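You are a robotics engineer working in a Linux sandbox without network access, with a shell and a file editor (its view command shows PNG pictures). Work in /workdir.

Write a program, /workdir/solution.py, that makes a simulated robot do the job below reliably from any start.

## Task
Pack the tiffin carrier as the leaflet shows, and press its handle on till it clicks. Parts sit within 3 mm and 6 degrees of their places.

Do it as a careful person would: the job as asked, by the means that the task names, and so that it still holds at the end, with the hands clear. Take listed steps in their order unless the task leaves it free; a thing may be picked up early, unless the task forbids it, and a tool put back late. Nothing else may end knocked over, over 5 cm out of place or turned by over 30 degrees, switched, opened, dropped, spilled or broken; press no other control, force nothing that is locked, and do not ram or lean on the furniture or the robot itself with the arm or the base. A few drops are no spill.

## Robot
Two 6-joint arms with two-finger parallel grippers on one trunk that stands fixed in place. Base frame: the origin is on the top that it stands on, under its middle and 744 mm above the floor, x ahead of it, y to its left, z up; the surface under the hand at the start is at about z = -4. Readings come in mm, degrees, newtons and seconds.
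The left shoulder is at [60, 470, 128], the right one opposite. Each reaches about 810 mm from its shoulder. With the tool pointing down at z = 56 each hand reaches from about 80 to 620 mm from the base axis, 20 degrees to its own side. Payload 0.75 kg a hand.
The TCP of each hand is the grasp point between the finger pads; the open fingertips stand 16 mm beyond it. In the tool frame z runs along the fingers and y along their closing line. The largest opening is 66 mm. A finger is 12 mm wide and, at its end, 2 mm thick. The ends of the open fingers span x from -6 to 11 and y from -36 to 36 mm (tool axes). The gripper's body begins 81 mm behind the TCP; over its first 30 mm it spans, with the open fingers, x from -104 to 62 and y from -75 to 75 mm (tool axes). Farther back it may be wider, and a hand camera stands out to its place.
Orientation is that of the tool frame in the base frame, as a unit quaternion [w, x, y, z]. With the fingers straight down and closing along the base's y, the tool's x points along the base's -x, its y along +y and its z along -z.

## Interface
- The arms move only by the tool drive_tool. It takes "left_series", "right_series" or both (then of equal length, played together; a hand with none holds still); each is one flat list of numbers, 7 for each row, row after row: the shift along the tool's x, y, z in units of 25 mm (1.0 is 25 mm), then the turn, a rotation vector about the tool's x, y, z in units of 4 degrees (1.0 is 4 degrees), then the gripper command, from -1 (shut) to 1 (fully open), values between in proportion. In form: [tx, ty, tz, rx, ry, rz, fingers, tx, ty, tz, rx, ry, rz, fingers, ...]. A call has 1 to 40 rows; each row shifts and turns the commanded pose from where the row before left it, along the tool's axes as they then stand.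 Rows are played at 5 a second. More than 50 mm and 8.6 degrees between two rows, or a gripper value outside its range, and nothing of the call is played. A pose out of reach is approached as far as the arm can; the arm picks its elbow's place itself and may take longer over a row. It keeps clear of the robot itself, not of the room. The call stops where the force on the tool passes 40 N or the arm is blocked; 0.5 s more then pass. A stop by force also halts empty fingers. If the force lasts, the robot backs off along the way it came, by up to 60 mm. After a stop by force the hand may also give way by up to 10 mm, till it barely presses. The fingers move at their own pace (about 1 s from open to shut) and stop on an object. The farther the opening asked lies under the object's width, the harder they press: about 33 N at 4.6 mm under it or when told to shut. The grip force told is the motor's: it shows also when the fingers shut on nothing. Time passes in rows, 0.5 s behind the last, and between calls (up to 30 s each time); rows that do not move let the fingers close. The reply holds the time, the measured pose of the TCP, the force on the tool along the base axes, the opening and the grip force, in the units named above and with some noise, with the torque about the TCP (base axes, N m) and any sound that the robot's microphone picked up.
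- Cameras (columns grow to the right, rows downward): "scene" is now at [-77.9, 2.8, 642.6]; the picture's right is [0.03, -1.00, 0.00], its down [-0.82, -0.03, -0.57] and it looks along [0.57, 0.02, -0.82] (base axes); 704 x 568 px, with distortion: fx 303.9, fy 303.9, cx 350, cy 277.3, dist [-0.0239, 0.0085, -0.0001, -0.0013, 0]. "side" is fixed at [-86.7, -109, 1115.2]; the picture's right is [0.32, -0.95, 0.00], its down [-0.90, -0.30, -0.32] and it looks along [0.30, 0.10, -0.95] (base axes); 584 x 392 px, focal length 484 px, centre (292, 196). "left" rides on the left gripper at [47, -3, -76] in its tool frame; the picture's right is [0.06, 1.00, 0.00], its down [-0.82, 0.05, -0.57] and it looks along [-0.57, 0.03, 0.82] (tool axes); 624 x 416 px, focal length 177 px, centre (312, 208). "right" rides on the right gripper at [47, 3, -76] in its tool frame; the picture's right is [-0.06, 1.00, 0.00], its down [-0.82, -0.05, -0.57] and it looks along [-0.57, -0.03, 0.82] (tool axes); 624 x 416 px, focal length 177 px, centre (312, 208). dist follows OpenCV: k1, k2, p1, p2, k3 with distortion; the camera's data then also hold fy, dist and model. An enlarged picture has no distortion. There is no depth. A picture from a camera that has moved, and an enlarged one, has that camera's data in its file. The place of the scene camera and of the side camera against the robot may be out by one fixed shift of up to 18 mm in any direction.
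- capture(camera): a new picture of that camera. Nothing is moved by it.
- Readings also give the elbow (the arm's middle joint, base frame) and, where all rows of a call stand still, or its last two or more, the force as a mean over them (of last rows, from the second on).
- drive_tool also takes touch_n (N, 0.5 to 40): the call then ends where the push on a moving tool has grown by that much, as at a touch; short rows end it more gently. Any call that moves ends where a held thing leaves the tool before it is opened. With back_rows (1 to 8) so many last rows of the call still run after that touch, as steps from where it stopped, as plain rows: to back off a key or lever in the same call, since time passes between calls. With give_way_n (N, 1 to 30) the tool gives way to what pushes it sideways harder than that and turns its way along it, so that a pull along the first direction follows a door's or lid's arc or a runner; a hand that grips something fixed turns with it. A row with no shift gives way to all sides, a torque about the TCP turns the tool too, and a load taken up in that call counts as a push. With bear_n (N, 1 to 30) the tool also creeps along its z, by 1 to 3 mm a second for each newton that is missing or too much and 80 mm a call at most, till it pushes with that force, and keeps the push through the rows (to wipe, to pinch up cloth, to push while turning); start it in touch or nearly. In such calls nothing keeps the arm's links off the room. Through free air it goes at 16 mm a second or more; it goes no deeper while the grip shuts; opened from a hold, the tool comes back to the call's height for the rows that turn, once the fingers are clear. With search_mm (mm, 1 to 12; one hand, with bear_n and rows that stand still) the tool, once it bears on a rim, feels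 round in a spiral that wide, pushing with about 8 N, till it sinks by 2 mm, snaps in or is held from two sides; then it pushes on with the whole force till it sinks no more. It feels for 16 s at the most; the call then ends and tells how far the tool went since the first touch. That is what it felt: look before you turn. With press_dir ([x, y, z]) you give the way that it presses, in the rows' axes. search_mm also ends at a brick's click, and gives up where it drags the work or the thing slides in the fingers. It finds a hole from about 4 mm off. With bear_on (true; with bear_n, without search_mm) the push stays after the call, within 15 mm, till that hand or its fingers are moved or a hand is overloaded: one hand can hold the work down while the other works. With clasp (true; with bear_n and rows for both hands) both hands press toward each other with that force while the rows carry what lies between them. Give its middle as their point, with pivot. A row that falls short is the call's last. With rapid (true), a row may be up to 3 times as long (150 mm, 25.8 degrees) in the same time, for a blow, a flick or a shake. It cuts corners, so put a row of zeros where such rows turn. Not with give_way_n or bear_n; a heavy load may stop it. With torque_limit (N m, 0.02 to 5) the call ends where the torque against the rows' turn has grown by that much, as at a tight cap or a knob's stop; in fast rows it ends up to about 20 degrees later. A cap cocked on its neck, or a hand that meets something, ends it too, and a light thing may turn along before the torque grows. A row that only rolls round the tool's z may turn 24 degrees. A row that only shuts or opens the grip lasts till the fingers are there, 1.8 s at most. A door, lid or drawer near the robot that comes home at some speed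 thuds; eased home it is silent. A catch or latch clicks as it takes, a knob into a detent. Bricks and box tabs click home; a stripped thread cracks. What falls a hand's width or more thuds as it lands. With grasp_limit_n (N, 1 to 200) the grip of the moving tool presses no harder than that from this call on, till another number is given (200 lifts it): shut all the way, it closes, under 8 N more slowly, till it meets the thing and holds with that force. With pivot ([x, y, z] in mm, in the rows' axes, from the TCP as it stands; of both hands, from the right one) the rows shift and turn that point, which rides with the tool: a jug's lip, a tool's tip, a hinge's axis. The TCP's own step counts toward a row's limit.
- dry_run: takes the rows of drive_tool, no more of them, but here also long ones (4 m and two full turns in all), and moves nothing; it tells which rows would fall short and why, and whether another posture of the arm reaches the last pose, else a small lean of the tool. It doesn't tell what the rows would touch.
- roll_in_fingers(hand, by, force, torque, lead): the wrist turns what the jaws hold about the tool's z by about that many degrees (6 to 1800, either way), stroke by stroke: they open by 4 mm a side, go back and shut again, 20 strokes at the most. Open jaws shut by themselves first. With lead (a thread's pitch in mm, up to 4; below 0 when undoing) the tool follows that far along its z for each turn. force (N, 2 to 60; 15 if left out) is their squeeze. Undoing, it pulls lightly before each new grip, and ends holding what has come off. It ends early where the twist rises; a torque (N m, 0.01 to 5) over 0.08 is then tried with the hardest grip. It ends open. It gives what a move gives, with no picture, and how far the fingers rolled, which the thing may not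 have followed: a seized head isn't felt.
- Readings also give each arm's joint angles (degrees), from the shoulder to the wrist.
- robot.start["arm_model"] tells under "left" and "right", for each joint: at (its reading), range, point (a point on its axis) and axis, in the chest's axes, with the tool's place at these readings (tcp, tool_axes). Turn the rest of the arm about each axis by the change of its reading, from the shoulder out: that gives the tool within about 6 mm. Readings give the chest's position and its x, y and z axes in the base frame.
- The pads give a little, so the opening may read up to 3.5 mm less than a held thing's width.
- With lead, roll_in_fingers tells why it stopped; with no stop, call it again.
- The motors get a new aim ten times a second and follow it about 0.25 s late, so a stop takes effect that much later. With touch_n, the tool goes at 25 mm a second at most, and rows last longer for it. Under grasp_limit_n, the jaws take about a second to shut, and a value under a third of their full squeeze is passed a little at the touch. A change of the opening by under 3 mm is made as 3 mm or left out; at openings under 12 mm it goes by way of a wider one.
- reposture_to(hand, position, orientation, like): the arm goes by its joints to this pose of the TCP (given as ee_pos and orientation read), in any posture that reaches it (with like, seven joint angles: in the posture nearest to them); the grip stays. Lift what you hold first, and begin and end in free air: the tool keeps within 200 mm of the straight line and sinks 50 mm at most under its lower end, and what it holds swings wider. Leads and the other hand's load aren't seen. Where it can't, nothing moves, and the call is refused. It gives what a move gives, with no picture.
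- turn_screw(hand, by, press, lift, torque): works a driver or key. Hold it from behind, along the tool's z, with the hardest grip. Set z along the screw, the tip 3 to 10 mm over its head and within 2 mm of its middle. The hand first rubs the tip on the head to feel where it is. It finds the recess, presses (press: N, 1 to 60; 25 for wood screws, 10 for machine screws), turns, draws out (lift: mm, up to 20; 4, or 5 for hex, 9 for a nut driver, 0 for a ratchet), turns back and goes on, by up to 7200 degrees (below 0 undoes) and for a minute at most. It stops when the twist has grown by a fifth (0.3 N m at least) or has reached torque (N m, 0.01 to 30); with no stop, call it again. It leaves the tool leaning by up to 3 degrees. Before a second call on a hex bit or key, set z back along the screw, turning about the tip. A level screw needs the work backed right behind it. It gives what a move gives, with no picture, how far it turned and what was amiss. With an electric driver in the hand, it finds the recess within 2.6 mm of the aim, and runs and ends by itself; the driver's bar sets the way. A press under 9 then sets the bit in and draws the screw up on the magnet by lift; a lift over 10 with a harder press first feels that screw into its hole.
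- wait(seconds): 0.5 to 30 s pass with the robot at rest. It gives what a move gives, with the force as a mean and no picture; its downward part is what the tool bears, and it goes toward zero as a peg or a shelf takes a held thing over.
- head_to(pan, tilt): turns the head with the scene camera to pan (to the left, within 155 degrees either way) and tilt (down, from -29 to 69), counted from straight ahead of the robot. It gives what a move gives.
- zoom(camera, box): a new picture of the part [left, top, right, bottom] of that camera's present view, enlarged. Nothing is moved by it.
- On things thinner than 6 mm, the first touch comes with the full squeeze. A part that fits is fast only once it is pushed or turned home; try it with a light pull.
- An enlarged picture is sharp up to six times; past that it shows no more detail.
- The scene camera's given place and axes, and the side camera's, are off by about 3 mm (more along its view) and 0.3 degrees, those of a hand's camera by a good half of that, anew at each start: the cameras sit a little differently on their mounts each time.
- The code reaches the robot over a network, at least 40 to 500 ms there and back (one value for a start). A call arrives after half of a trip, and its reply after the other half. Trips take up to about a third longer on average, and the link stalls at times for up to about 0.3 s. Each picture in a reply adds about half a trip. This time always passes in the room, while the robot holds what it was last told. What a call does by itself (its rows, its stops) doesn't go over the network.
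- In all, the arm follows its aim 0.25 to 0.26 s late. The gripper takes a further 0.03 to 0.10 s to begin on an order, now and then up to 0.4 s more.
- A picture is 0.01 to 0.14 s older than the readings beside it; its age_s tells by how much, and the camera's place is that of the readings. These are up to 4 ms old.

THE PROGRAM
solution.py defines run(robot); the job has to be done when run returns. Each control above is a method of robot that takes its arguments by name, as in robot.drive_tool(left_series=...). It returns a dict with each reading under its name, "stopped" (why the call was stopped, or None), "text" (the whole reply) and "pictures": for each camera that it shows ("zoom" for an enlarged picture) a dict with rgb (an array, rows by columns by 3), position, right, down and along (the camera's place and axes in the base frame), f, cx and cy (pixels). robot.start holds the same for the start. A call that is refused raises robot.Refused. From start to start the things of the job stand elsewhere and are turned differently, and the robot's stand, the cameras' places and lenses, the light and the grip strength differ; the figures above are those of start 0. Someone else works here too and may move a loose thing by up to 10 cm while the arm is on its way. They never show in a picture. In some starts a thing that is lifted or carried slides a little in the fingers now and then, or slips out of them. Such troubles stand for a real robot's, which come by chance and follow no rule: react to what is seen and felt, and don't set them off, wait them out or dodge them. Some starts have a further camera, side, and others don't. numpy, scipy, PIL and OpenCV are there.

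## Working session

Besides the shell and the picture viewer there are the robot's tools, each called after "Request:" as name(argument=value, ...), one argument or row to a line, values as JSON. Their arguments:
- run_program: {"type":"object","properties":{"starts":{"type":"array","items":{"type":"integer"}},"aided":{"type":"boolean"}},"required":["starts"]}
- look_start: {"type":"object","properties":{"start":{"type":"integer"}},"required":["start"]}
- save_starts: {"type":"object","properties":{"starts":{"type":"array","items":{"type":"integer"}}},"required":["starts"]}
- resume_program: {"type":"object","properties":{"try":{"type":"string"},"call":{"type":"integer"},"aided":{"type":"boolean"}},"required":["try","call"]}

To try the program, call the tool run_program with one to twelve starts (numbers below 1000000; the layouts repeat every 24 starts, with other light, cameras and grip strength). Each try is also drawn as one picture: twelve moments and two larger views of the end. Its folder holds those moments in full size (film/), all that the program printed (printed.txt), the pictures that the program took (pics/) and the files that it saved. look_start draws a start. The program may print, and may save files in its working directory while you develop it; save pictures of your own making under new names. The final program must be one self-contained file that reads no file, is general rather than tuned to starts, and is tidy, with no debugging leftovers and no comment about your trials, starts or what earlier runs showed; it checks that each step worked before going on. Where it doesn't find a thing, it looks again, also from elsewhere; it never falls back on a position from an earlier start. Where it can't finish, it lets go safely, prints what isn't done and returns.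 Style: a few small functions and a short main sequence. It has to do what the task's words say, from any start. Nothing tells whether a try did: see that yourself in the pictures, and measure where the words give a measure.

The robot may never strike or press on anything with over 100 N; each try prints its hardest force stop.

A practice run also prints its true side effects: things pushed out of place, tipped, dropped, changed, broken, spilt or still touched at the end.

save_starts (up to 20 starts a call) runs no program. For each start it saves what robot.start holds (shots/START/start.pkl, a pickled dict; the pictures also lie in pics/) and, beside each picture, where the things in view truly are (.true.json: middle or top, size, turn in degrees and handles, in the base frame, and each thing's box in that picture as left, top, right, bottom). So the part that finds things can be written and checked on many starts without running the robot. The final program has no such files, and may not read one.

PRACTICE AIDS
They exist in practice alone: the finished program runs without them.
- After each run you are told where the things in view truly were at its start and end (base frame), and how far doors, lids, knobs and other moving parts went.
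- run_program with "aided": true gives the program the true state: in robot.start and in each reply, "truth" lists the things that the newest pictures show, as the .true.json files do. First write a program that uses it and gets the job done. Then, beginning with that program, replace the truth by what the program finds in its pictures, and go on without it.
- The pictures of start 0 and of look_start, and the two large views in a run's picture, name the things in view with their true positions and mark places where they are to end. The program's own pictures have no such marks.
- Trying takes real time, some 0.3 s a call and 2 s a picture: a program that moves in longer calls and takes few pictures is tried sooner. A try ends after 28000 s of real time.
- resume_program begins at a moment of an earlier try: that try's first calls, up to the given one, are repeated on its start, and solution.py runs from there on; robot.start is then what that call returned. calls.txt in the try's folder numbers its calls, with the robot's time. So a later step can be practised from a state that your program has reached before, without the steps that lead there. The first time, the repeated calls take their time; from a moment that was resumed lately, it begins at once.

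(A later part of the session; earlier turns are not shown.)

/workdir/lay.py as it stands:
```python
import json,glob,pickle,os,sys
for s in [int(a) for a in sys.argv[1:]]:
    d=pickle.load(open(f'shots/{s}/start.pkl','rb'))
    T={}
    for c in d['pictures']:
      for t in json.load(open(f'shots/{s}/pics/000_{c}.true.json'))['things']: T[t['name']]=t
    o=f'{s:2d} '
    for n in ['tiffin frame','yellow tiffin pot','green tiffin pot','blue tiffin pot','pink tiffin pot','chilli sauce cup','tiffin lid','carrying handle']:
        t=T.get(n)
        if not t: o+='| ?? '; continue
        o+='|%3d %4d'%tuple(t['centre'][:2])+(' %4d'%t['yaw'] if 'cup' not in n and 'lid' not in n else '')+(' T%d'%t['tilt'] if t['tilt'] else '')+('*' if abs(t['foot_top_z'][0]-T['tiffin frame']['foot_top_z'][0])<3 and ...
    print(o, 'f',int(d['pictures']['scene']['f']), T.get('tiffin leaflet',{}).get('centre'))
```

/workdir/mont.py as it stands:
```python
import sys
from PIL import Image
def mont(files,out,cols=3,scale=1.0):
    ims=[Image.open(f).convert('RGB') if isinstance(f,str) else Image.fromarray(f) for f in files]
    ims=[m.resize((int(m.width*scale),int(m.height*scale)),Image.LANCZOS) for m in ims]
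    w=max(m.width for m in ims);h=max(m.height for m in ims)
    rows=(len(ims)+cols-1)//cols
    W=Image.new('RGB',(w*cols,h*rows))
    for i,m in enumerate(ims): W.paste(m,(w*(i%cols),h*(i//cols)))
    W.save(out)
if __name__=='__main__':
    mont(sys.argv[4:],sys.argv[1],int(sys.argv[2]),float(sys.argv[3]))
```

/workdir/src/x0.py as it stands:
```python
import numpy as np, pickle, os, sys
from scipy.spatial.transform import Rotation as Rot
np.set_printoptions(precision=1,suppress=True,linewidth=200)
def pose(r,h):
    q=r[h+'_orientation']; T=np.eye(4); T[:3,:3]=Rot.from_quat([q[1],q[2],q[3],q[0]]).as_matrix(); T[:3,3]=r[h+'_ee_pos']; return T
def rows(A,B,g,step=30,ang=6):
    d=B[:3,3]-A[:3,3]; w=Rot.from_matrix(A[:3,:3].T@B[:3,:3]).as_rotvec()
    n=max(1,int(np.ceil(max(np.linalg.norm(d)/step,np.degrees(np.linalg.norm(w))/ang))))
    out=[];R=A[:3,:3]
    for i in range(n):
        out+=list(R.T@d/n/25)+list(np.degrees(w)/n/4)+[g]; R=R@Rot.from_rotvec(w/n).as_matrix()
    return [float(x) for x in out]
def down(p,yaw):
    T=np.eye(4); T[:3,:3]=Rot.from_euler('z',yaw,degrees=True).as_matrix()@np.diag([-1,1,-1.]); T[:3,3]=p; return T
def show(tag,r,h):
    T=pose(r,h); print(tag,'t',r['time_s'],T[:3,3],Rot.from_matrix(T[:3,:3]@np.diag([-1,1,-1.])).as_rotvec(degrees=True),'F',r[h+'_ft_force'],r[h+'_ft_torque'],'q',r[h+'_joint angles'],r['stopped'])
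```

```bash
cd /workdir; grep -v '^left_\|^right_\|^chest\|^head pan, tilt: .1.0, 51.9.$' runs/004_start1/printed.txt | head -38 | cut -c1-420
```

```text
/workdir/runs/004_start1 ['.link', 'solution.py', 'printed.txt', 'pics'] True
s t 0.0 [ 395.5 -470.8  203.7] [-0.1  0.6  0.2] F [0.0, -0.2, 0.8] [0.0, 0.03, 0.01] q [-0.1, -3.9, 0.0, 99.2, -0.1, 85.3, -0.2] None
0 t 0.8 [ 395.5 -470.8  203.7] [-0.1  0.6  0.2] F [0.5, 0.7, 0.9] [0.0, 0.17, 0.0] q [-0.1, -3.9, 0.0, 99.2, -0.1, 85.3, -0.3] None
time_s: 0.8
right joints allow a turn about the tool's z of: [170.0, -170.0]
head pan, tilt: [1.0, 51.9] dict_keys(['stopped', 'text', 'time_s', 'left_ee_pos', 'left_orientation', 'left_ft_force', 'left_mean force', 'left_ft_torque', 'left_grip_width', 'left_gripper_force', 'left_joint angles', 'left_elbow', 'right_ee_pos', 'right_orientation', 'right_ft_force', 'right_mean force', 'right_ft_torque', 'right_grip_width', 'right_gripper_force', 'right_joint angles', 'right_elbow', "right joints
0 t 1.7 [ 395.5 -470.8  203.7] [-0.1  0.6  0.2] F [-0.3, 0.5, 1.3] [-0.02, 0.19, 0.01] q [-0.1, -3.9, 0.0, 99.2, -0.1, 85.3, -0.3] None
up50 t 2.5 [ 395.3 -470.8  247.3] [-0.1  1.   0.2] F [-3.4, -0.9, -6.0] [-0.03, -0.24, 0.04] q [0.0, -3.8, 0.0, 90.8, -0.1, 94.1, -0.3] None
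0 t 3.4 [ 395.3 -470.6  248.9] [-0.1  1.   0.2] F [-4.2, -0.7, -5.8] [-0.01, -0.33, 0.02] q [0.0, -3.8, 0.0, 90.5, -0.1, 94.4, -0.3] None
0 t 4.2 [ 395.3 -470.6  248.9] [-0.1  1.   0.2] F [-2.9, -0.4, -6.4] [0.0, -0.28, 0.03] q [0.0, -3.8, 0.0, 90.5, -0.1, 94.4, -0.3] None
dn50 t 5.1 [ 395.7 -470.8  205.7] [-0.1  0.7  0.2] F [4.7, 0.4, 3.7] [-0.02, 0.17, -0.01] q [-0.1, -3.9, 0.0, 98.8, -0.1, 85.8, -0.2] None
0 t 6.0 [ 395.4 -470.7  204. ] [-0.1  0.7  0.2] F [5.9, 0.1, 3.8] [0.02, 0.31, 0.0] q [-0.1, -3.9, 0.0, 99.2, -0.1, 85.4, -0.2] None
ax0 +2 t 6.8 [ 395.  -470.9  203.3] [-0.1  0.8  0.2] F [6.5, -0.3, 3.4] [0.0, 0.3, 0.0] q [-0.1, -3.9, 0.0, 99.3, -0.1, 85.4, -0.2] None
ax0 +2 t 7.7 [ 393.1 -470.8  201.2] [-0.1  1.1  0.2] F [8.9, 0.2, 4.6] [-0.01, 0.29, 0.02] q [-0.1, -3.9, 0.0, 99.7, -0.1, 85.4, -0.2] None
ax0 +2 t 8.5 [ 391.6 -470.8  199.2] [-0.1  1.5  0.2] F [10.1, -0.2, 3.5] [0.0, 0.35, 0.0] q [-0.1, -4.0, 0.0, 100.2, -0.1, 85.3, -0.2] None
ax0 +2 t 9.5 [ 390.  -470.8  199.7] [-0.1  1.5  0.2] F [9.5, 0.3, 3.3] [-0.02, 0.29, 0.03] q [-0.1, -4.3, 0.0, 100.5, -0.1, 85.3, -0.2] None
ax0 -2 t 10.4 [ 390.  -470.8  199.7] [-0.1  1.4  0.2] F [3.8, -0.1, 0.6] [0.02, 0.34, 0.01] q [-0.1, -4.3, 0.0, 100.5, -0.1, 85.3, -0.2] None
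ax0 -2 t 11.2 [ 390.  -470.8  199.7] [-0.1  1.4  0.2] F [-4.5, 0.6, -3.5] [-0.03, 0.26, -0.01] q [-0.1, -4.3, 0.0, 100.5, -0.1, 85.3, -0.2] None
ax0 -2 t 12.1 [ 391.9 -470.7  202.4] [-0.1  0.9  0.2] F [-6.6, -0.5, -4.6] [0.05, -0.02, 0.0] q [-0.1, -4.3, 0.0, 100.0, -0.1, 85.3, -0.2] None
ax0 -2 t 12.9 [ 393.3 -470.9  204.2] [-0.1  0.6  0.2] F [-8.4, 0.2, -3.7] [-0.03, -0.07, 0.01] q [-0.1, -4.3, 0.0, 99.7, -0.1, 85.3, -0.2] None
ax1 +2 t 13.8 [ 393.7 -469.9  204.6] [-0.1  0.5  0.2] F [-7.4, -0.5, -5.0] [0.0, -0.17, 0.01] q [0.1, -4.3, 0.0, 99.5, -0.1, 85.3, -0.1] None
ax1 +2 t 14.6 [ 393.8 -468.   204.8] [-0.2  0.5  0.2] F [-6.3, -1.3, -2.8] [-0.01, -0.09, 0.02] q [0.4, -4.3, 0.0, 99.5, -0.2, 85.3, 0.2] None
ax1 +2 t 15.5 [ 393.8 -466.   204.6] [-0.2  0.5  0.2] F [-5.5, -1.1, -3.6] [-0.04, -0.05, 0.03] q [0.8, -4.3, 0.0, 99.5, -0.2, 85.3, 0.6] None
ax1 +2 t 16.3 [ 393.6 -463.8  204.6] [-0.2  0.5  0.2] F [-3.8, -1.0, -1.1] [-0.01, 0.17, 0.03] q [1.2, -4.3, 0.0, 99.5, -0.2, 85.3, 1.0] None
ax1 -2 t 17.2 [ 393.6 -463.7  204.6] [-0.2  0.5  0.2] F [-5.3, 0.5, -2.6] [-0.06, -0.06, -0.03] q [1.2, -4.3, 0.0, 99.5, -0.2, 85.3, 1.0] None
ax1 -2 t 18.0 [ 393.6 -465.8  204.6] [-0.2  0.5  0.1] F [-6.0, 0.8, -3.5] [0.0, -0.07, -0.03] q [0.8, -4.3, 0.0, 99.5, -0.2, 85.3, 0.7] None
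ax1 -2 t 18.9 [ 393.6 -467.8  204.5] [-0.2  0.5  0.2] F [-5.2, 0.4, -3.2] [0.01, -0.05, 0.0] q [0.5, -4.3, 0.0, 99.5, -0.1, 85.3, 0.3] None
ax1 -2 t 19.7 [ 393.8 -469.8  204.8] [-0.1  0.5  0.1] F [-5.6, 0.2, -3.7] [0.01, -0.08, -0.01] q [0.1, -4.3, 0.0, 99.5, -0.1, 85.3, -0.1] None
ax2 +2 t 20.6 [ 394.  -469.9  204.8] [-0.1  0.5  0.1] F [-2.2, -0.8, 1.2] [-0.01, 0.29, 0.0] q [0.1, -4.3, 0.0, 99.5, -0.1, 85.2, -0.1] None
ax2 +2 t 21.4 [ 394.5 -470.1  203.9] [-0.1  0.2  0.1] F [2.3, -0.2, 4.9] [0.0, 0.33, -0.05] q [0.1, -4.3, 0.0, 99.7, -0.1, 84.9, -0.1] None
ax2 +2 t 22.3 [ 395.  -470.1  202.7] [-0.1  0.1  0.1] F [1.5, -0.5, 4.7] [-0.02, 0.33, -0.03] q [0.1, -4.3, 0.0, 100.0, -0.1, 84.5, -0.1] None
ax2 +2 t 23.1 [ 395.2 -470.2  200.6] [-0.1  0.   0.1] F [1.2, 1.0, 4.9] [-0.01, 0.27, -0.03] q [0.0, -4.3, 0.0, 100.4, -0.1, 84.0, -0.1] None
ax2 -2 t 24.0 [ 395.2 -470.2  200.5] [-0.1  0.   0.1] F [-3.9, 0.3, -1.7] [-0.02, -0.22, 0.02] q [0.0, -4.3, 0.0, 100.4, -0.1, 84.0, -0.1] None
ax2 -2 t 24.8 [ 393.7 -470.3  200.3] [-0.1  0.2  0.1] F [-8.0, -0.8, -4.7] [0.01, -0.33, -0.01] q [0.0, -4.3, 0.0, 100.4, -0.1, 84.3, -0.1] None
ax2 -2 t 25.7 [ 393.5 -470.1  201.7] [-0.1  0.3  0.1] F [-8.3, 0.8, -5.0] [0.0, -0.28, -0.01] q [0.0, -4.3, 0.0, 100.1, -0.1, 84.7, -0.1] None
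ax2 -2 t 26.5 [ 393.5 -470.2  203.8] [-0.1  0.5  0.1] F [-6.5, 0.8, -5.8] [-0.03, -0.29, -0.03] q [0.0, -4.3, 0.0, 99.7, -0.1, 85.1, -0.1] None
{'stopped': None, 'text': 'every row is in reach', 'every row is in reach': '', 'pictures': {}}
{'stopped': None, 'text': 'right hand would fall short: row 1 (row 1: joint 5 at its end (1 is at the shoulder); short by 311.0 mm and 0.0 degrees; no clear posture reaches the last pose from here)', 'right hand would fall short': 'row 1 (row 1: joint 5 at its end (1 is at the shoulder); short by 311.0 mm and 0.0 degrees; no clear posture reaches the last pose from here)', 'pictures': {}}
```

```bash
cd /workdir; grep -o "pictures'\]).*" runs/004_start1/printed.txt | head -2; ls runs/004_start1/pics | wc -l; cat src/x0.py - > solution.py <<'E'
import time
def run(robot):
    r=robot.start; h='right'; C=pose(r,h); cam=r['pictures']['scene']
    def go(B,g=1):
        nonlocal C
        s=rows(C,B,g)
        for i in range(0,len(s),280): r=robot.drive_tool(right_series=s[i:i+280])
        C=B; show('go',r,h); return r
    def shot(p,rad):
        d=p-cam['position']; z=d@cam['along']; u=cam['cx']+cam['f']*(d@cam['right'])/z; v=cam['cy']+cam['f']*(d@cam['down'])/z; s=cam['f']*rad/z
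        t=time.time()
        robot.zoom(camera='scene',box=[int(u-s*1.24),int(v-s),int(u+s*1.24),int(v+s)]); print('zoom',time.time()-t)
    p=np.array([250,-230,330.])
    d=p-cam['position']
    robot.head_to(pan=float(np.degrees(np.arctan2(d[1],d[0]))),tilt=float(np.degrees(np.arctan2(-d[2],np.hypot(d[0],d[1])))))
    cam=robot.capture(camera='scene')['pictures']['scene']
    v=p-cam['position']; v/=np.linalg.norm(v)
    rt=np.cross(v,[0,0,1]); rt/=np.linalg.norm(rt); dn=np.cross(v,rt)
    log=[]
    go(down([380,-400,300],0))
    for x,z,g in ((-v,dn,1),(rt,dn,1),(v,dn,-1)):
        T=np.eye(4); T[:3,:3]=np.c_[x,np.cross(z,x),z]; T[:3,3]=p+z*90
        r=go(T,g); shot(p,135); log.append(pose(r,h))
    robot.capture(camera='right')
    robot.zoom(camera='right',box=[260,140,364,210])
    pickle.dump(log,open('log.pkl','wb'))
E
```

```text
pictures']) dict_keys([])
8
```

Request:
run_program(
  starts=[1],
)

```text
start 1: the program ran to its end; ended at 15 s after 11 calls; force stops 0; side effects: none; picture: runs/005_start1/film.png
truly, at the start (base frame, mm): tiffin frame middle [380.0, 15.0, 124.0], turned -91.0 degrees; yellow tiffin pot middle [272.0, -433.0, 32.0], turned 4.0 degrees; green tiffin pot middle [414.0, 226.0, 32.0], turned -95.0 degrees; blue tiffin pot middle [357.0, -154.0, 32.0], turned -74.0 degrees; pink tiffin pot middle [226.0, 434.0, 32.0], turned 65.0 degrees; chilli sauce cup middle [431.0, 391.0, 20.0], turned -52.0 degrees; tiffin lid middle [165.0, -149.0, 18.0], turned -111.0 degrees; carrying handle middle [258.0, 221.0, 32.0], turned -5.0 degrees; tiffin parts board middle [363.0, -261.0, -2.0], turned -72.0 degrees; tiffin parts board middle [336.0, 299.0, -2.0], turned -95.0 degrees; tiffin leaflet middle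 [604.0, 38.0, 126.0], turned -86.0 degrees
truly, at the end (base frame, mm): tiffin frame middle [380.0, 15.0, 124.0], turned -91.0 degrees; yellow tiffin pot middle [272.0, -433.0, 32.0], turned 4.0 degrees; green tiffin pot middle [414.0, 226.0, 32.0], turned -95.0 degrees; blue tiffin pot middle [357.0, -154.0, 32.0], turned -74.0 degrees; pink tiffin pot middle [226.0, 434.0, 32.0], turned 65.0 degrees; chilli sauce cup middle [431.0, 391.0, 20.0], turned -52.0 degrees; tiffin lid middle [165.0, -149.0, 18.0], turned -111.0 degrees; carrying handle middle [258.0, 221.0, 32.0], turned -5.0 degrees; tiffin parts board middle [363.0, -261.0, -2.0], turned -72.0 degrees; tiffin parts board middle [336.0, 299.0, -2.0], turned -95.0 degrees; tiffin leaflet middle [604.0, 38.0, 126.0], turned -86.0 degrees
go t 3.4 [ 381.3 -401.1  297.3] [-0.3  0.5  0. ] F [-5.2, -1.5, -6.4] [0.1, -0.25, 0.06] q [12.2, -4.1, 0.0, 81.5, -0.3, 103.2, 12.2] None
go t 6.1 [ 201.5 -201.5  257.5] [  8.7  41.  -26.6] F [7.6, 5.2, 3.1] [-0.18, 0.09, 0.17] q [38.9, -4.6, 0.0, 99.3, 38.0, 102.6, 69.4] None
zoom 0.8142790794372559
go t 10.0 [ 198.9 -200.3  257.4] [36.9 24.1 58.4] F [2.1, 2.2, -1.8] [0.09, -0.17, -0.15] q [39.1, -4.7, 0.0, 99.7, 38.5, 102.3, -19.6] None
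zoom 0.9732344150543213
go t 13.9 [ 198.4 -200.2  257.4] [ 55.4 -11.5 142.7] F [3.4, 2.4, -2.4] [0.1, -0.1, -0.14] q [39.2, -4.7, 0.0, 99.7, 38.5, 102.3, -109.7] None
zoom 0.7499191761016846
```

```bash
cd /workdir; cat > dev.py <<'E'
import json,glob,pickle,os,cv2,numpy as np
from PIL import Image
from mont import mont
np.set_printoptions(precision=2,suppress=True,linewidth=200)
def load(f):
    f=f.replace('.png','').replace('.json','')
    c=json.load(open(f+'.json'))
    for k in ('position','right','down','along','dist'):
        if k in c: c[k]=np.array(c[k],float)
    c['rgb']=np.array(Image.open(f+'.png').convert('RGB')); return c
def proj(c,P):
    d=np.asarray(P,float)-c['position']; z=d@c['along']
    return np.stack([c['cx']+c['f']*(d@c['right'])/z,c['cy']+c['f']*(d@c['down'])/z],-1)
E
python3 -c "
from dev import *
L=pickle.load(open('runs/005_start1/log.pkl','rb'))
fs=sorted(glob.glob('runs/005_start1/pics/*zoom.png')); out=[]
for T,f,ax in zip(L,fs,(1,0,1)):
    c=load(f); im=(255*(c['rgb']/255)**0.5).astype(np.uint8)
    for a in range(-120,121,20):
        for z in range(-220,21,20):
            p=np.zeros(3);p[ax]=a;p[2]=z
            u=proj(c,T[:3,:3]@p+T[:3,3]).astype(int); cv2.circle(im,tuple(map(int,u)),2,(255,0,0) if a%100 and z%100 else (0,255,0),-1)
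    out.append(im)
out+= [sorted(glob.glob('runs/005_start1/pics/*right.png'))[-1],fs[-1]]
mont(out,'pics/m.png',3,0.95)
"
```

```text
(no output)
```

View /workdir/pics/m.png

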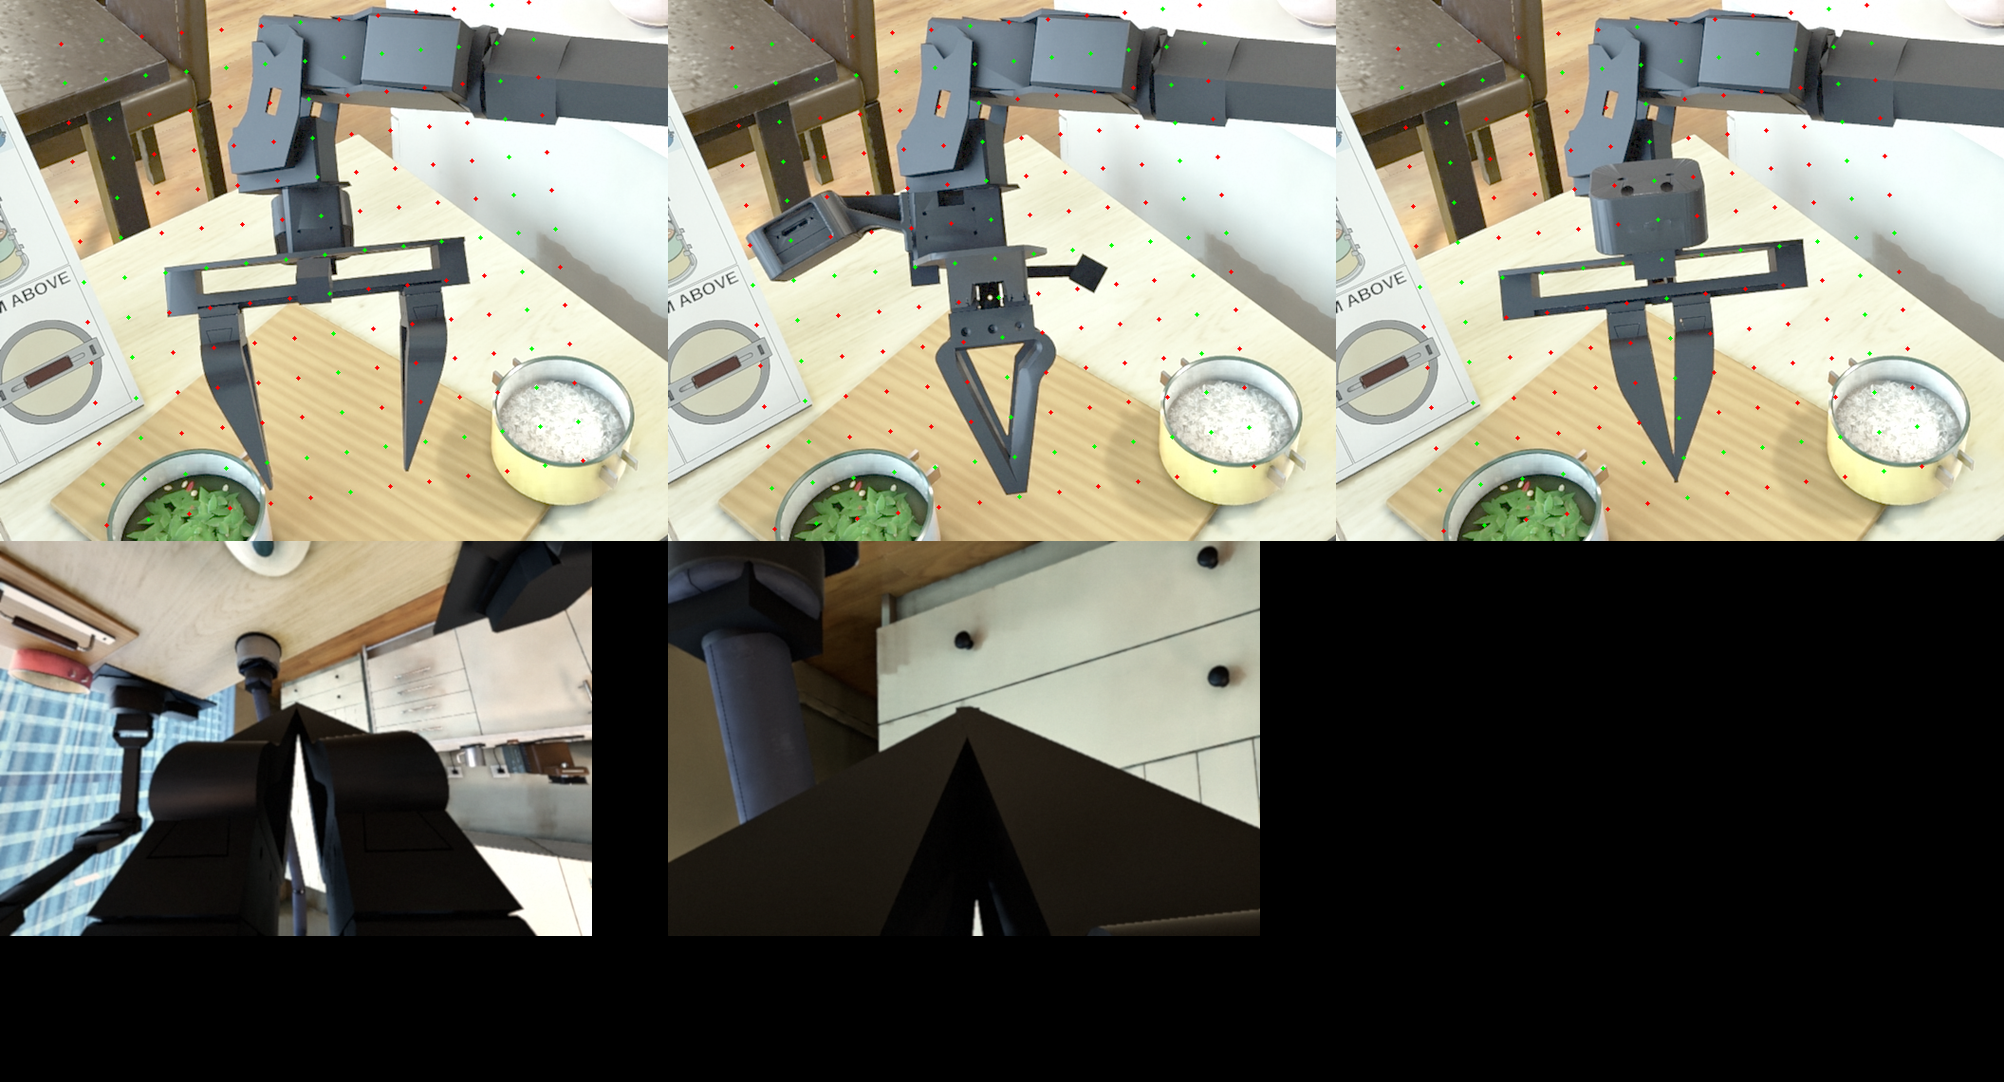

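```bash
cd /workdir
cat > src/geo.py <<'E'
import cv2
import numpy as np
from scipy.spatial.transform import Rotation

X, Y, Z = np.eye(3)


# ---------------------------------------------------------------- poses (4 x 4; mm and degrees)

def shift(x=0.0, y=0.0, z=0.0):
    pose = np.eye(4)
    pose[:3, 3] = x, y, z
    return pose


def turn(vector):
    pose = np.eye(4)
    pose[:3, :3] = cv2.Rodrigues(np.radians(np.asarray(vector, float)))[0]
    return pose


def inv(pose):
    return np.linalg.inv(pose)


def norm(vectors):
    return np.linalg.norm(vectors, axis=-1)


def unit(vectors):
    return vectors / (norm(vectors)[..., None] + 1e-12)


def apply(pose, points):
    return np.asarray(points, float) @ pose[:3, :3].T + pose[:3, 3]


def rotvec(pose):
    return Rotation.from_matrix(pose[:3, :3]).as_rotvec(degrees=True)


def bearing(vector):
    return np.degrees(np.arctan2(vector[1], vector[0]))


def tilt(pose):
    return np.degrees(np.arccos(np.clip(pose[2, 2], -1, 1)))


def wrap(angle, period=360):
    return (angle + period / 2) % period - period / 2


def between(a, b, part):
    """The pose that lies this part of the way from a to b."""
    step = inv(a) @ b
    return a @ shift(*part * step[:3, 3]) @ turn(part * rotvec(step))


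def line(a, b, mm=20, degrees=5):
    """Poses from just after a up to b, in steps no longer than given."""
    step = inv(a) @ b
    count = int(max(norm(step[:3, 3]) / mm, norm(rotvec(step)) / degrees)) + 1
    return [between(a, b, (i + 1) / count) for i in range(count)]
E
cat > src/arm0.py <<'E'
from geo import *
UPPER_ARM, ELBOW_SET, FOREARM, HAND = 305.9, 11.22, 300.0, 199.7
STICTION = np.array([0.1, 0.2, 0.35, 0.3, 0.5, 0.3])
LOG=[]
class Arm:
    def __init__(self, robot, side):
        self.robot, self.side, self.sign = robot, side, 1 if side == "left" else -1
        model = robot.start["arm_model"][side] if "arm_model" in robot.start else {"point":[0,[60,470*self.sign,0]]}
        self.shoulder = np.add(robot.start["chest position"], model["point"][1])
        self.lead = np.zeros(6)
        self.read(robot.start)
        self.fingers = 1.0 if self.squeeze<3 else -1.0
        self.C=self.pose

    def read(self, reply):
        w, x, y, z = reply[self.side + "_orientation"]
        self.pose = shift(*reply[self.side + "_ee_pos"]) @ turn(Rotation.from_quat([x, y, z, w]).as_rotvec(degrees=True))
        self.opening = reply[self.side + "_grip_width"]
        self.squeeze = reply[self.side + "_gripper_force"]
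        self.force = np.array(reply.get(self.side + "_mean force", reply[self.side + "_ft_force"]))
        self.angles = np.delete(reply[self.side + "_joint angles"], 2) * [-self.sign, 1, 1, -self.sign, 1, -self.sign]
        self.reply=reply
        return reply

    def forward(self, q):
        elbow = shift(*self.shoulder) @ turn(q[0] * Z) @ turn((q[1] + ELBOW_SET) * Y) @ shift(z=UPPER_ARM)
        wrist = elbow @ turn((q[2] - ELBOW_SET) * Y) @ shift(z=FOREARM)
        return wrist @ turn(q[3] * Z) @ turn(q[4] * Y) @ turn(q[5] * Z) @ shift(z=HAND)

    def joints(self, pose):
        wrist = pose[:3, 3] - HAND * pose[:3, 2] - self.shoulder
        reach = norm(wrist)
        bend = np.arccos(np.clip((reach**2 - UPPER_ARM**2 - FOREARM**2) / (2 * UPPER_ARM * FOREARM), -1, 1))
        lean = np.arccos(wrist[2] / reach) - np.arctan2(FOREARM * np.sin(bend), UPPER_ARM + FOREARM * np.cos(bend))
        lean, bend = np.degrees([lean, bend])
        m = turn(-(lean + bend) * Y) @ turn(-bearing(wrist) * Z) @ pose
        return np.array([bearing(wrist), lean - ELBOW_SET, bend + ELBOW_SET,
                         bearing(m[:2, 2]), tilt(m), bearing([-m[2, 0], m[2, 1]])])

    def play(self, poses, **options):
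        """dev: absolute commanded poses"""
        rows=[]
        for p in poses:
            s=inv(self.C)@p; self.C=p
            rows.append([*s[:3,3]/25,*rotvec(s)/4,self.fingers])
        for i in range(0,len(rows),40):
            r=self.read(self.robot.drive_tool(**{self.side+"_series":np.ravel(rows[i:i+40]).tolist()},**options))
            LOG.append((self.side,self.C.copy(),self.pose.copy(),self.angles.copy(),self.force.copy(),r[self.side+'_ft_torque']))
            if r['stopped']: print('STOP',r['stopped']); self.C=self.pose; break
        return r
    def go(self,T,mm=20,deg=5,**k): return self.play(line(self.C,T,mm,deg)+[T]*2,**k)
    def swing(self,T):
        a,b=self.joints(self.C),self.joints(T); n=int(abs(a-b).max()/3)+1
        P=[self.C]
        for i in range(n): P+=line(P[-1],self.forward(a+(b-a)*(i+1)/n),40,8)
        return self.play(P[1:]+[T]*2)
    def grip(self,mm,**k):
        self.fingers=mm/33-1; return self.play([self.C]*3,**k)
    def show(self,tag):
        print(tag,self.side,'t',self.reply['time_s'],self.pose[:3,3],'F',self.force,self.reply[self.side+'_ft_torque'],'q',self.angles,'cmd-q',self.joints(self.C)-self.angles,'grip',self.opening,self.squeeze)
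DOWN=turn(180*Y)
def leaning(p,heading,lean):
    """fingers point down and, by lean, toward heading"""
    return shift(*p)@turn(heading*Z)@turn((180-lean)*Y)
def zoom_at(robot,name,cam,p,rad):
    d=np.asarray(p)-cam['position']; z=d@cam['along']; u=cam['cx']+cam['f']*(d@cam['right'])/z; v=cam['cy']+cam['f']*(d@cam['down'])/z; s=cam['f']*rad/z
    H,W=cam['rgb'].shape[:2]; s=min(max(s,H/12),H/2-1); a=W/H
    u=np.clip(u,s*a,W-s*a); v=np.clip(v,s,H-s)
    return robot.zoom(camera=name,box=[int(u-s*a),int(v-s),int(u+s*a),int(v+s)])
def truth(r): return {t['name']:t for t in r['truth']}
def park(a):
    a.go(shift(*(unit((a.shoulder-a.pose[:3,3])*[1,1,0])*60+[0,0,30]))@a.C)
    a.swing(leaning([330,470*a.sign,300],0,0))
E
cat > solution.py <<'E'
import sys,pickle; sys.path.insert(0,'/workdir/src')
from arm0 import *
np.set_printoptions(precision=1,suppress=True,linewidth=200)
def run(robot):
    R,L=Arm(robot,'right'),Arm(robot,'left'); T=truth(robot.start)
    print(R.angles,R.joints(R.pose),L.angles,L.joints(L.pose),L.forward(L.angles)-L.pose)
    sc=robot.start['pictures']['scene']
    f=np.array(T['tiffin frame']['centre']); g=np.array(T['green tiffin pot']['centre'])
    def pot(tag):
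        t=truth(robot.capture(camera='scene'))['blue tiffin pot']; R.show(tag); print('   ',t['centre'],t['yaw'],t['tilt'],t['foot_top_z']); return np.array(t['centre'])
    # close looks at the upright
    L.swing(leaning(f+[-60,90,190],-35,70)); c=robot.capture(camera='left')['pictures']['left']
    zoom_at(robot,'left',c,f+[0,59,110],35)
    L.go(leaning(f+[-5,130,190],-85,70)); c=robot.capture(camera='left')['pictures']['left']
    zoom_at(robot,'left',c,f+[0,59,110],35)
    L.go(leaning(f+[-90,140,100],-70,70))
    L.go(leaning(f+[-120,0,20],-70,80))
    b=T['blue tiffin pot']; P=shift(*b['centre'][:2],b['foot_top_z'][1])@turn((b['yaw']+180+48)*Z)
    G=P@leaning([52,-10,-3],-90,48)
    R.fingers=0.2
    R.swing(shift(z=70)@G); R.show('pre'); c=robot.capture(camera='right')['pictures']['right']
    R.go(G,10); p=pot('at')
    zoom_at(robot,'scene',sc,p,80)
    R.grip(0); p=pot('shut'); robot.capture(camera='right')
    R.go(shift(z=30)@G,8); p=pot('lift')
    R.go(shift(z=150)@G,15); p=pot('lift')
    robot.capture(camera='right'); c=robot.capture(camera='left')['pictures']['left']; zoom_at(robot,'left',c,p,65)
    zoom_at(robot,'scene',sc,p,80)
    R.read(robot.wait(seconds=20)); p=pot('wait')
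    R.go(shift(z=30)@G,15); p=pot('low'); zoom_at(robot,'left',c,p,65)
    R.go(G,5); p=pot('down'); R.grip(40); R.go(shift(z=70)@G); pot('end')
E
```

```text
(no output)
```

Request:
run_program(
  starts=[1],
  aided=true,
)

```text
start 1: the program ran to its end; ended at 65 s after 34 calls; force stops 0; side effects: none; picture: runs/006_start1/film.png
truly, at the start (base frame, mm): tiffin frame middle [380.0, 15.0, 124.0], turned -91.0 degrees; yellow tiffin pot middle [272.0, -433.0, 32.0], turned 4.0 degrees; green tiffin pot middle [414.0, 226.0, 32.0], turned -95.0 degrees; blue tiffin pot middle [357.0, -154.0, 32.0], turned -74.0 degrees; pink tiffin pot middle [226.0, 434.0, 32.0], turned 65.0 degrees; chilli sauce cup middle [431.0, 391.0, 20.0], turned -52.0 degrees; tiffin lid middle [165.0, -149.0, 18.0], turned -111.0 degrees; carrying handle middle [258.0, 221.0, 32.0], turned -5.0 degrees; tiffin parts board middle [363.0, -261.0, -2.0], turned -72.0 degrees; tiffin parts board middle [336.0, 299.0, -2.0], turned -95.0 degrees; tiffin leaflet middle [604.0, 38.0, 126.0], turned -86.0 degrees
truly, at the end (base frame, mm): tiffin frame middle [380.0, 15.0, 124.0], turned -91.0 degrees; yellow tiffin pot middle [272.0, -433.0, 32.0], turned 4.0 degrees; green tiffin pot middle [414.0, 226.0, 32.0], turned -95.0 degrees; blue tiffin pot middle [374.0, -136.0, 32.0], turned -50.0 degrees; pink tiffin pot middle [226.0, 434.0, 32.0], turned 65.0 degrees; chilli sauce cup middle [431.0, 391.0, 20.0], turned -52.0 degrees; tiffin lid middle [165.0, -149.0, 18.0], turned -111.0 degrees; carrying handle middle [258.0, 221.0, 32.0], turned -5.0 degrees; tiffin parts board middle [363.0, -261.0, -2.0], turned -72.0 degrees; tiffin parts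 board middle [336.0, 299.0, -2.0], turned -95.0 degrees; tiffin leaflet middle [604.0, 38.0, 126.0], turned -86.0 degrees
[-0.1 -3.9 99.2 -0.1 85.3 -0.2] [-0.1 -3.9 99.3 -0.1 85.2 -0.3] [-37.1  -5.3  78.2   0.1 107.9 -37. ] [-37.2  -5.3  78.1   0.1 107.8 -37.1] [[ 0.   0.  -0.  -0.2]
 [ 0.  -0.   0.   0.6]
 [ 0.   0.   0.  -0.3]
 [ 0.   0.   0.   0. ]]
pre right t 21.5 [ 317.7 -122.3  128.9] F [2.7 0.6 3.5] [-0.11, 0.16, 0.25] q [ 48.3  -3.7 127.9  52.   14.3 -62.4] cmd-q [ 0.2 -0.1  0.6  2.2 -0.1 -1.5] grip 40.1 0.0
at right t 24.4 [ 319.  -122.6   60.2] F [-0.1  2.   3.3] [-0.27, -0.09, -0.15] q [  48.3    6.1  132.9  119.6   12.5 -131.3] cmd-q [0.2 0.2 0.5 0.3 0.7 0.2] grip 40.1 0.0
    [357.0, -154.0, 32.0] -74.0 0 [3.0, 60.0]
shut right t 26.5 [ 318.5 -122.3   59.5] F [-0.4 -1.   2.9] [0.06, 0.08, 0.15] q [  48.4    6.2  132.9  119.1   12.4 -130.7] cmd-q [ 0.1  0.1  0.5  0.8  0.8 -0.4] grip 4.2 31.1
    [374.0, -138.0, 33.0] -51.0 2 [2.0, 64.0]
lift right t 28.8 [ 313.  -127.2   68.8] F [ 1.2  0.3 -6.2] [0.18, 0.32, 0.16] q [  48.4    3.5  132.2   90.1   11.2 -100.9] cmd-q [ 0.1 -1.9 -0.5  0.9  0.3 -0.6] grip 4.0 31.3
    [366.0, -142.0, 40.0] -50.0 1 [9.0, 70.0]
lift right t 31.9 [ 314.8 -123.4  187.6] F [ 0.8  1.3 -9.5] [0.25, -0.04, -0.11] q [ 48.7  -9.2 119.8  24.   27.1 -32.1] cmd-q [-0.2 -1.8 -0.7  1.6  0.2 -1.5] grip 4.2 31.2
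    [366.0, -142.0, 157.0] -50.0 2 [126.0, 187.0]
wait right t 53.7 [ 314.8 -123.3  187.8] F [ 0.6  1.  -9.6] [0.24, 0.0, -0.09] q [ 48.7  -9.2 119.8  24.   27.1 -32.1] cmd-q [-0.2 -1.8 -0.7  1.6  0.2 -1.5] grip 4.0 30.6
    [366.0, -142.0, 157.0] -50.0 2 [126.0, 187.0]
low right t 56.8 [ 316.4 -121.7   86.6] F [0.5 0.7 0.4] [0.14, 0.22, 0.25] q [  48.6    1.8  131.4   91.    11.1 -101.7] cmd-q [-0.1 -0.2  0.3  0.   0.4  0.2] grip 4.2 30.8
    [370.0, -136.0, 58.0] -50.0 2 [27.0, 89.0]
down right t 59.8 [ 318.  -122.3   60.1] F [-1.9  1.   5. ] [-0.56, 0.08, -0.22] q [  48.5    6.   133.   119.9   12.4 -131.3] cmd-q [ 0.   0.3  0.4 -0.   0.8  0.2] grip 4.0 31.1
    [374.0, -137.0, 34.0] -50.0 2 [3.0, 65.0]
end right t 64.4 [ 315.  -123.8  112.5] F [-0.6  1.7 -4.5] [0.03, 0.06, -0.02] q [ 48.5  -2.  128.6  52.7  13.9 -62.8] cmd-q [ 0.  -1.8 -0.1  1.5  0.3 -1.1] grip 40.1 0.1
    [374.0, -136.0, 32.0] -50.0 0 [3.0, 60.0]
```

```bash
cd /workdir; f=(runs/006_start1/pics/*zoom.png); ls runs/006_start1/pics/*.png | xargs -n1 basename | tr '\n' ' '; python3 mont.py pics/m.png 3 1 ${f[@]} $(ls runs/006_start1/pics/*right.png | tail -3)
```

```text
000_left.png 000_right.png 000_scene.png 000_side.png 003_left.png 004_zoom.png 006_left.png 007_zoom.png 013_right.png 015_scene.png 016_zoom.png 018_scene.png 019_right.png 021_scene.png 023_scene.png 024_right.png 025_left.png 026_zoom.png 027_zoom.png 030_scene.png 032_scene.png 033_zoom.png 035_scene.png 038_scene.png 
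```

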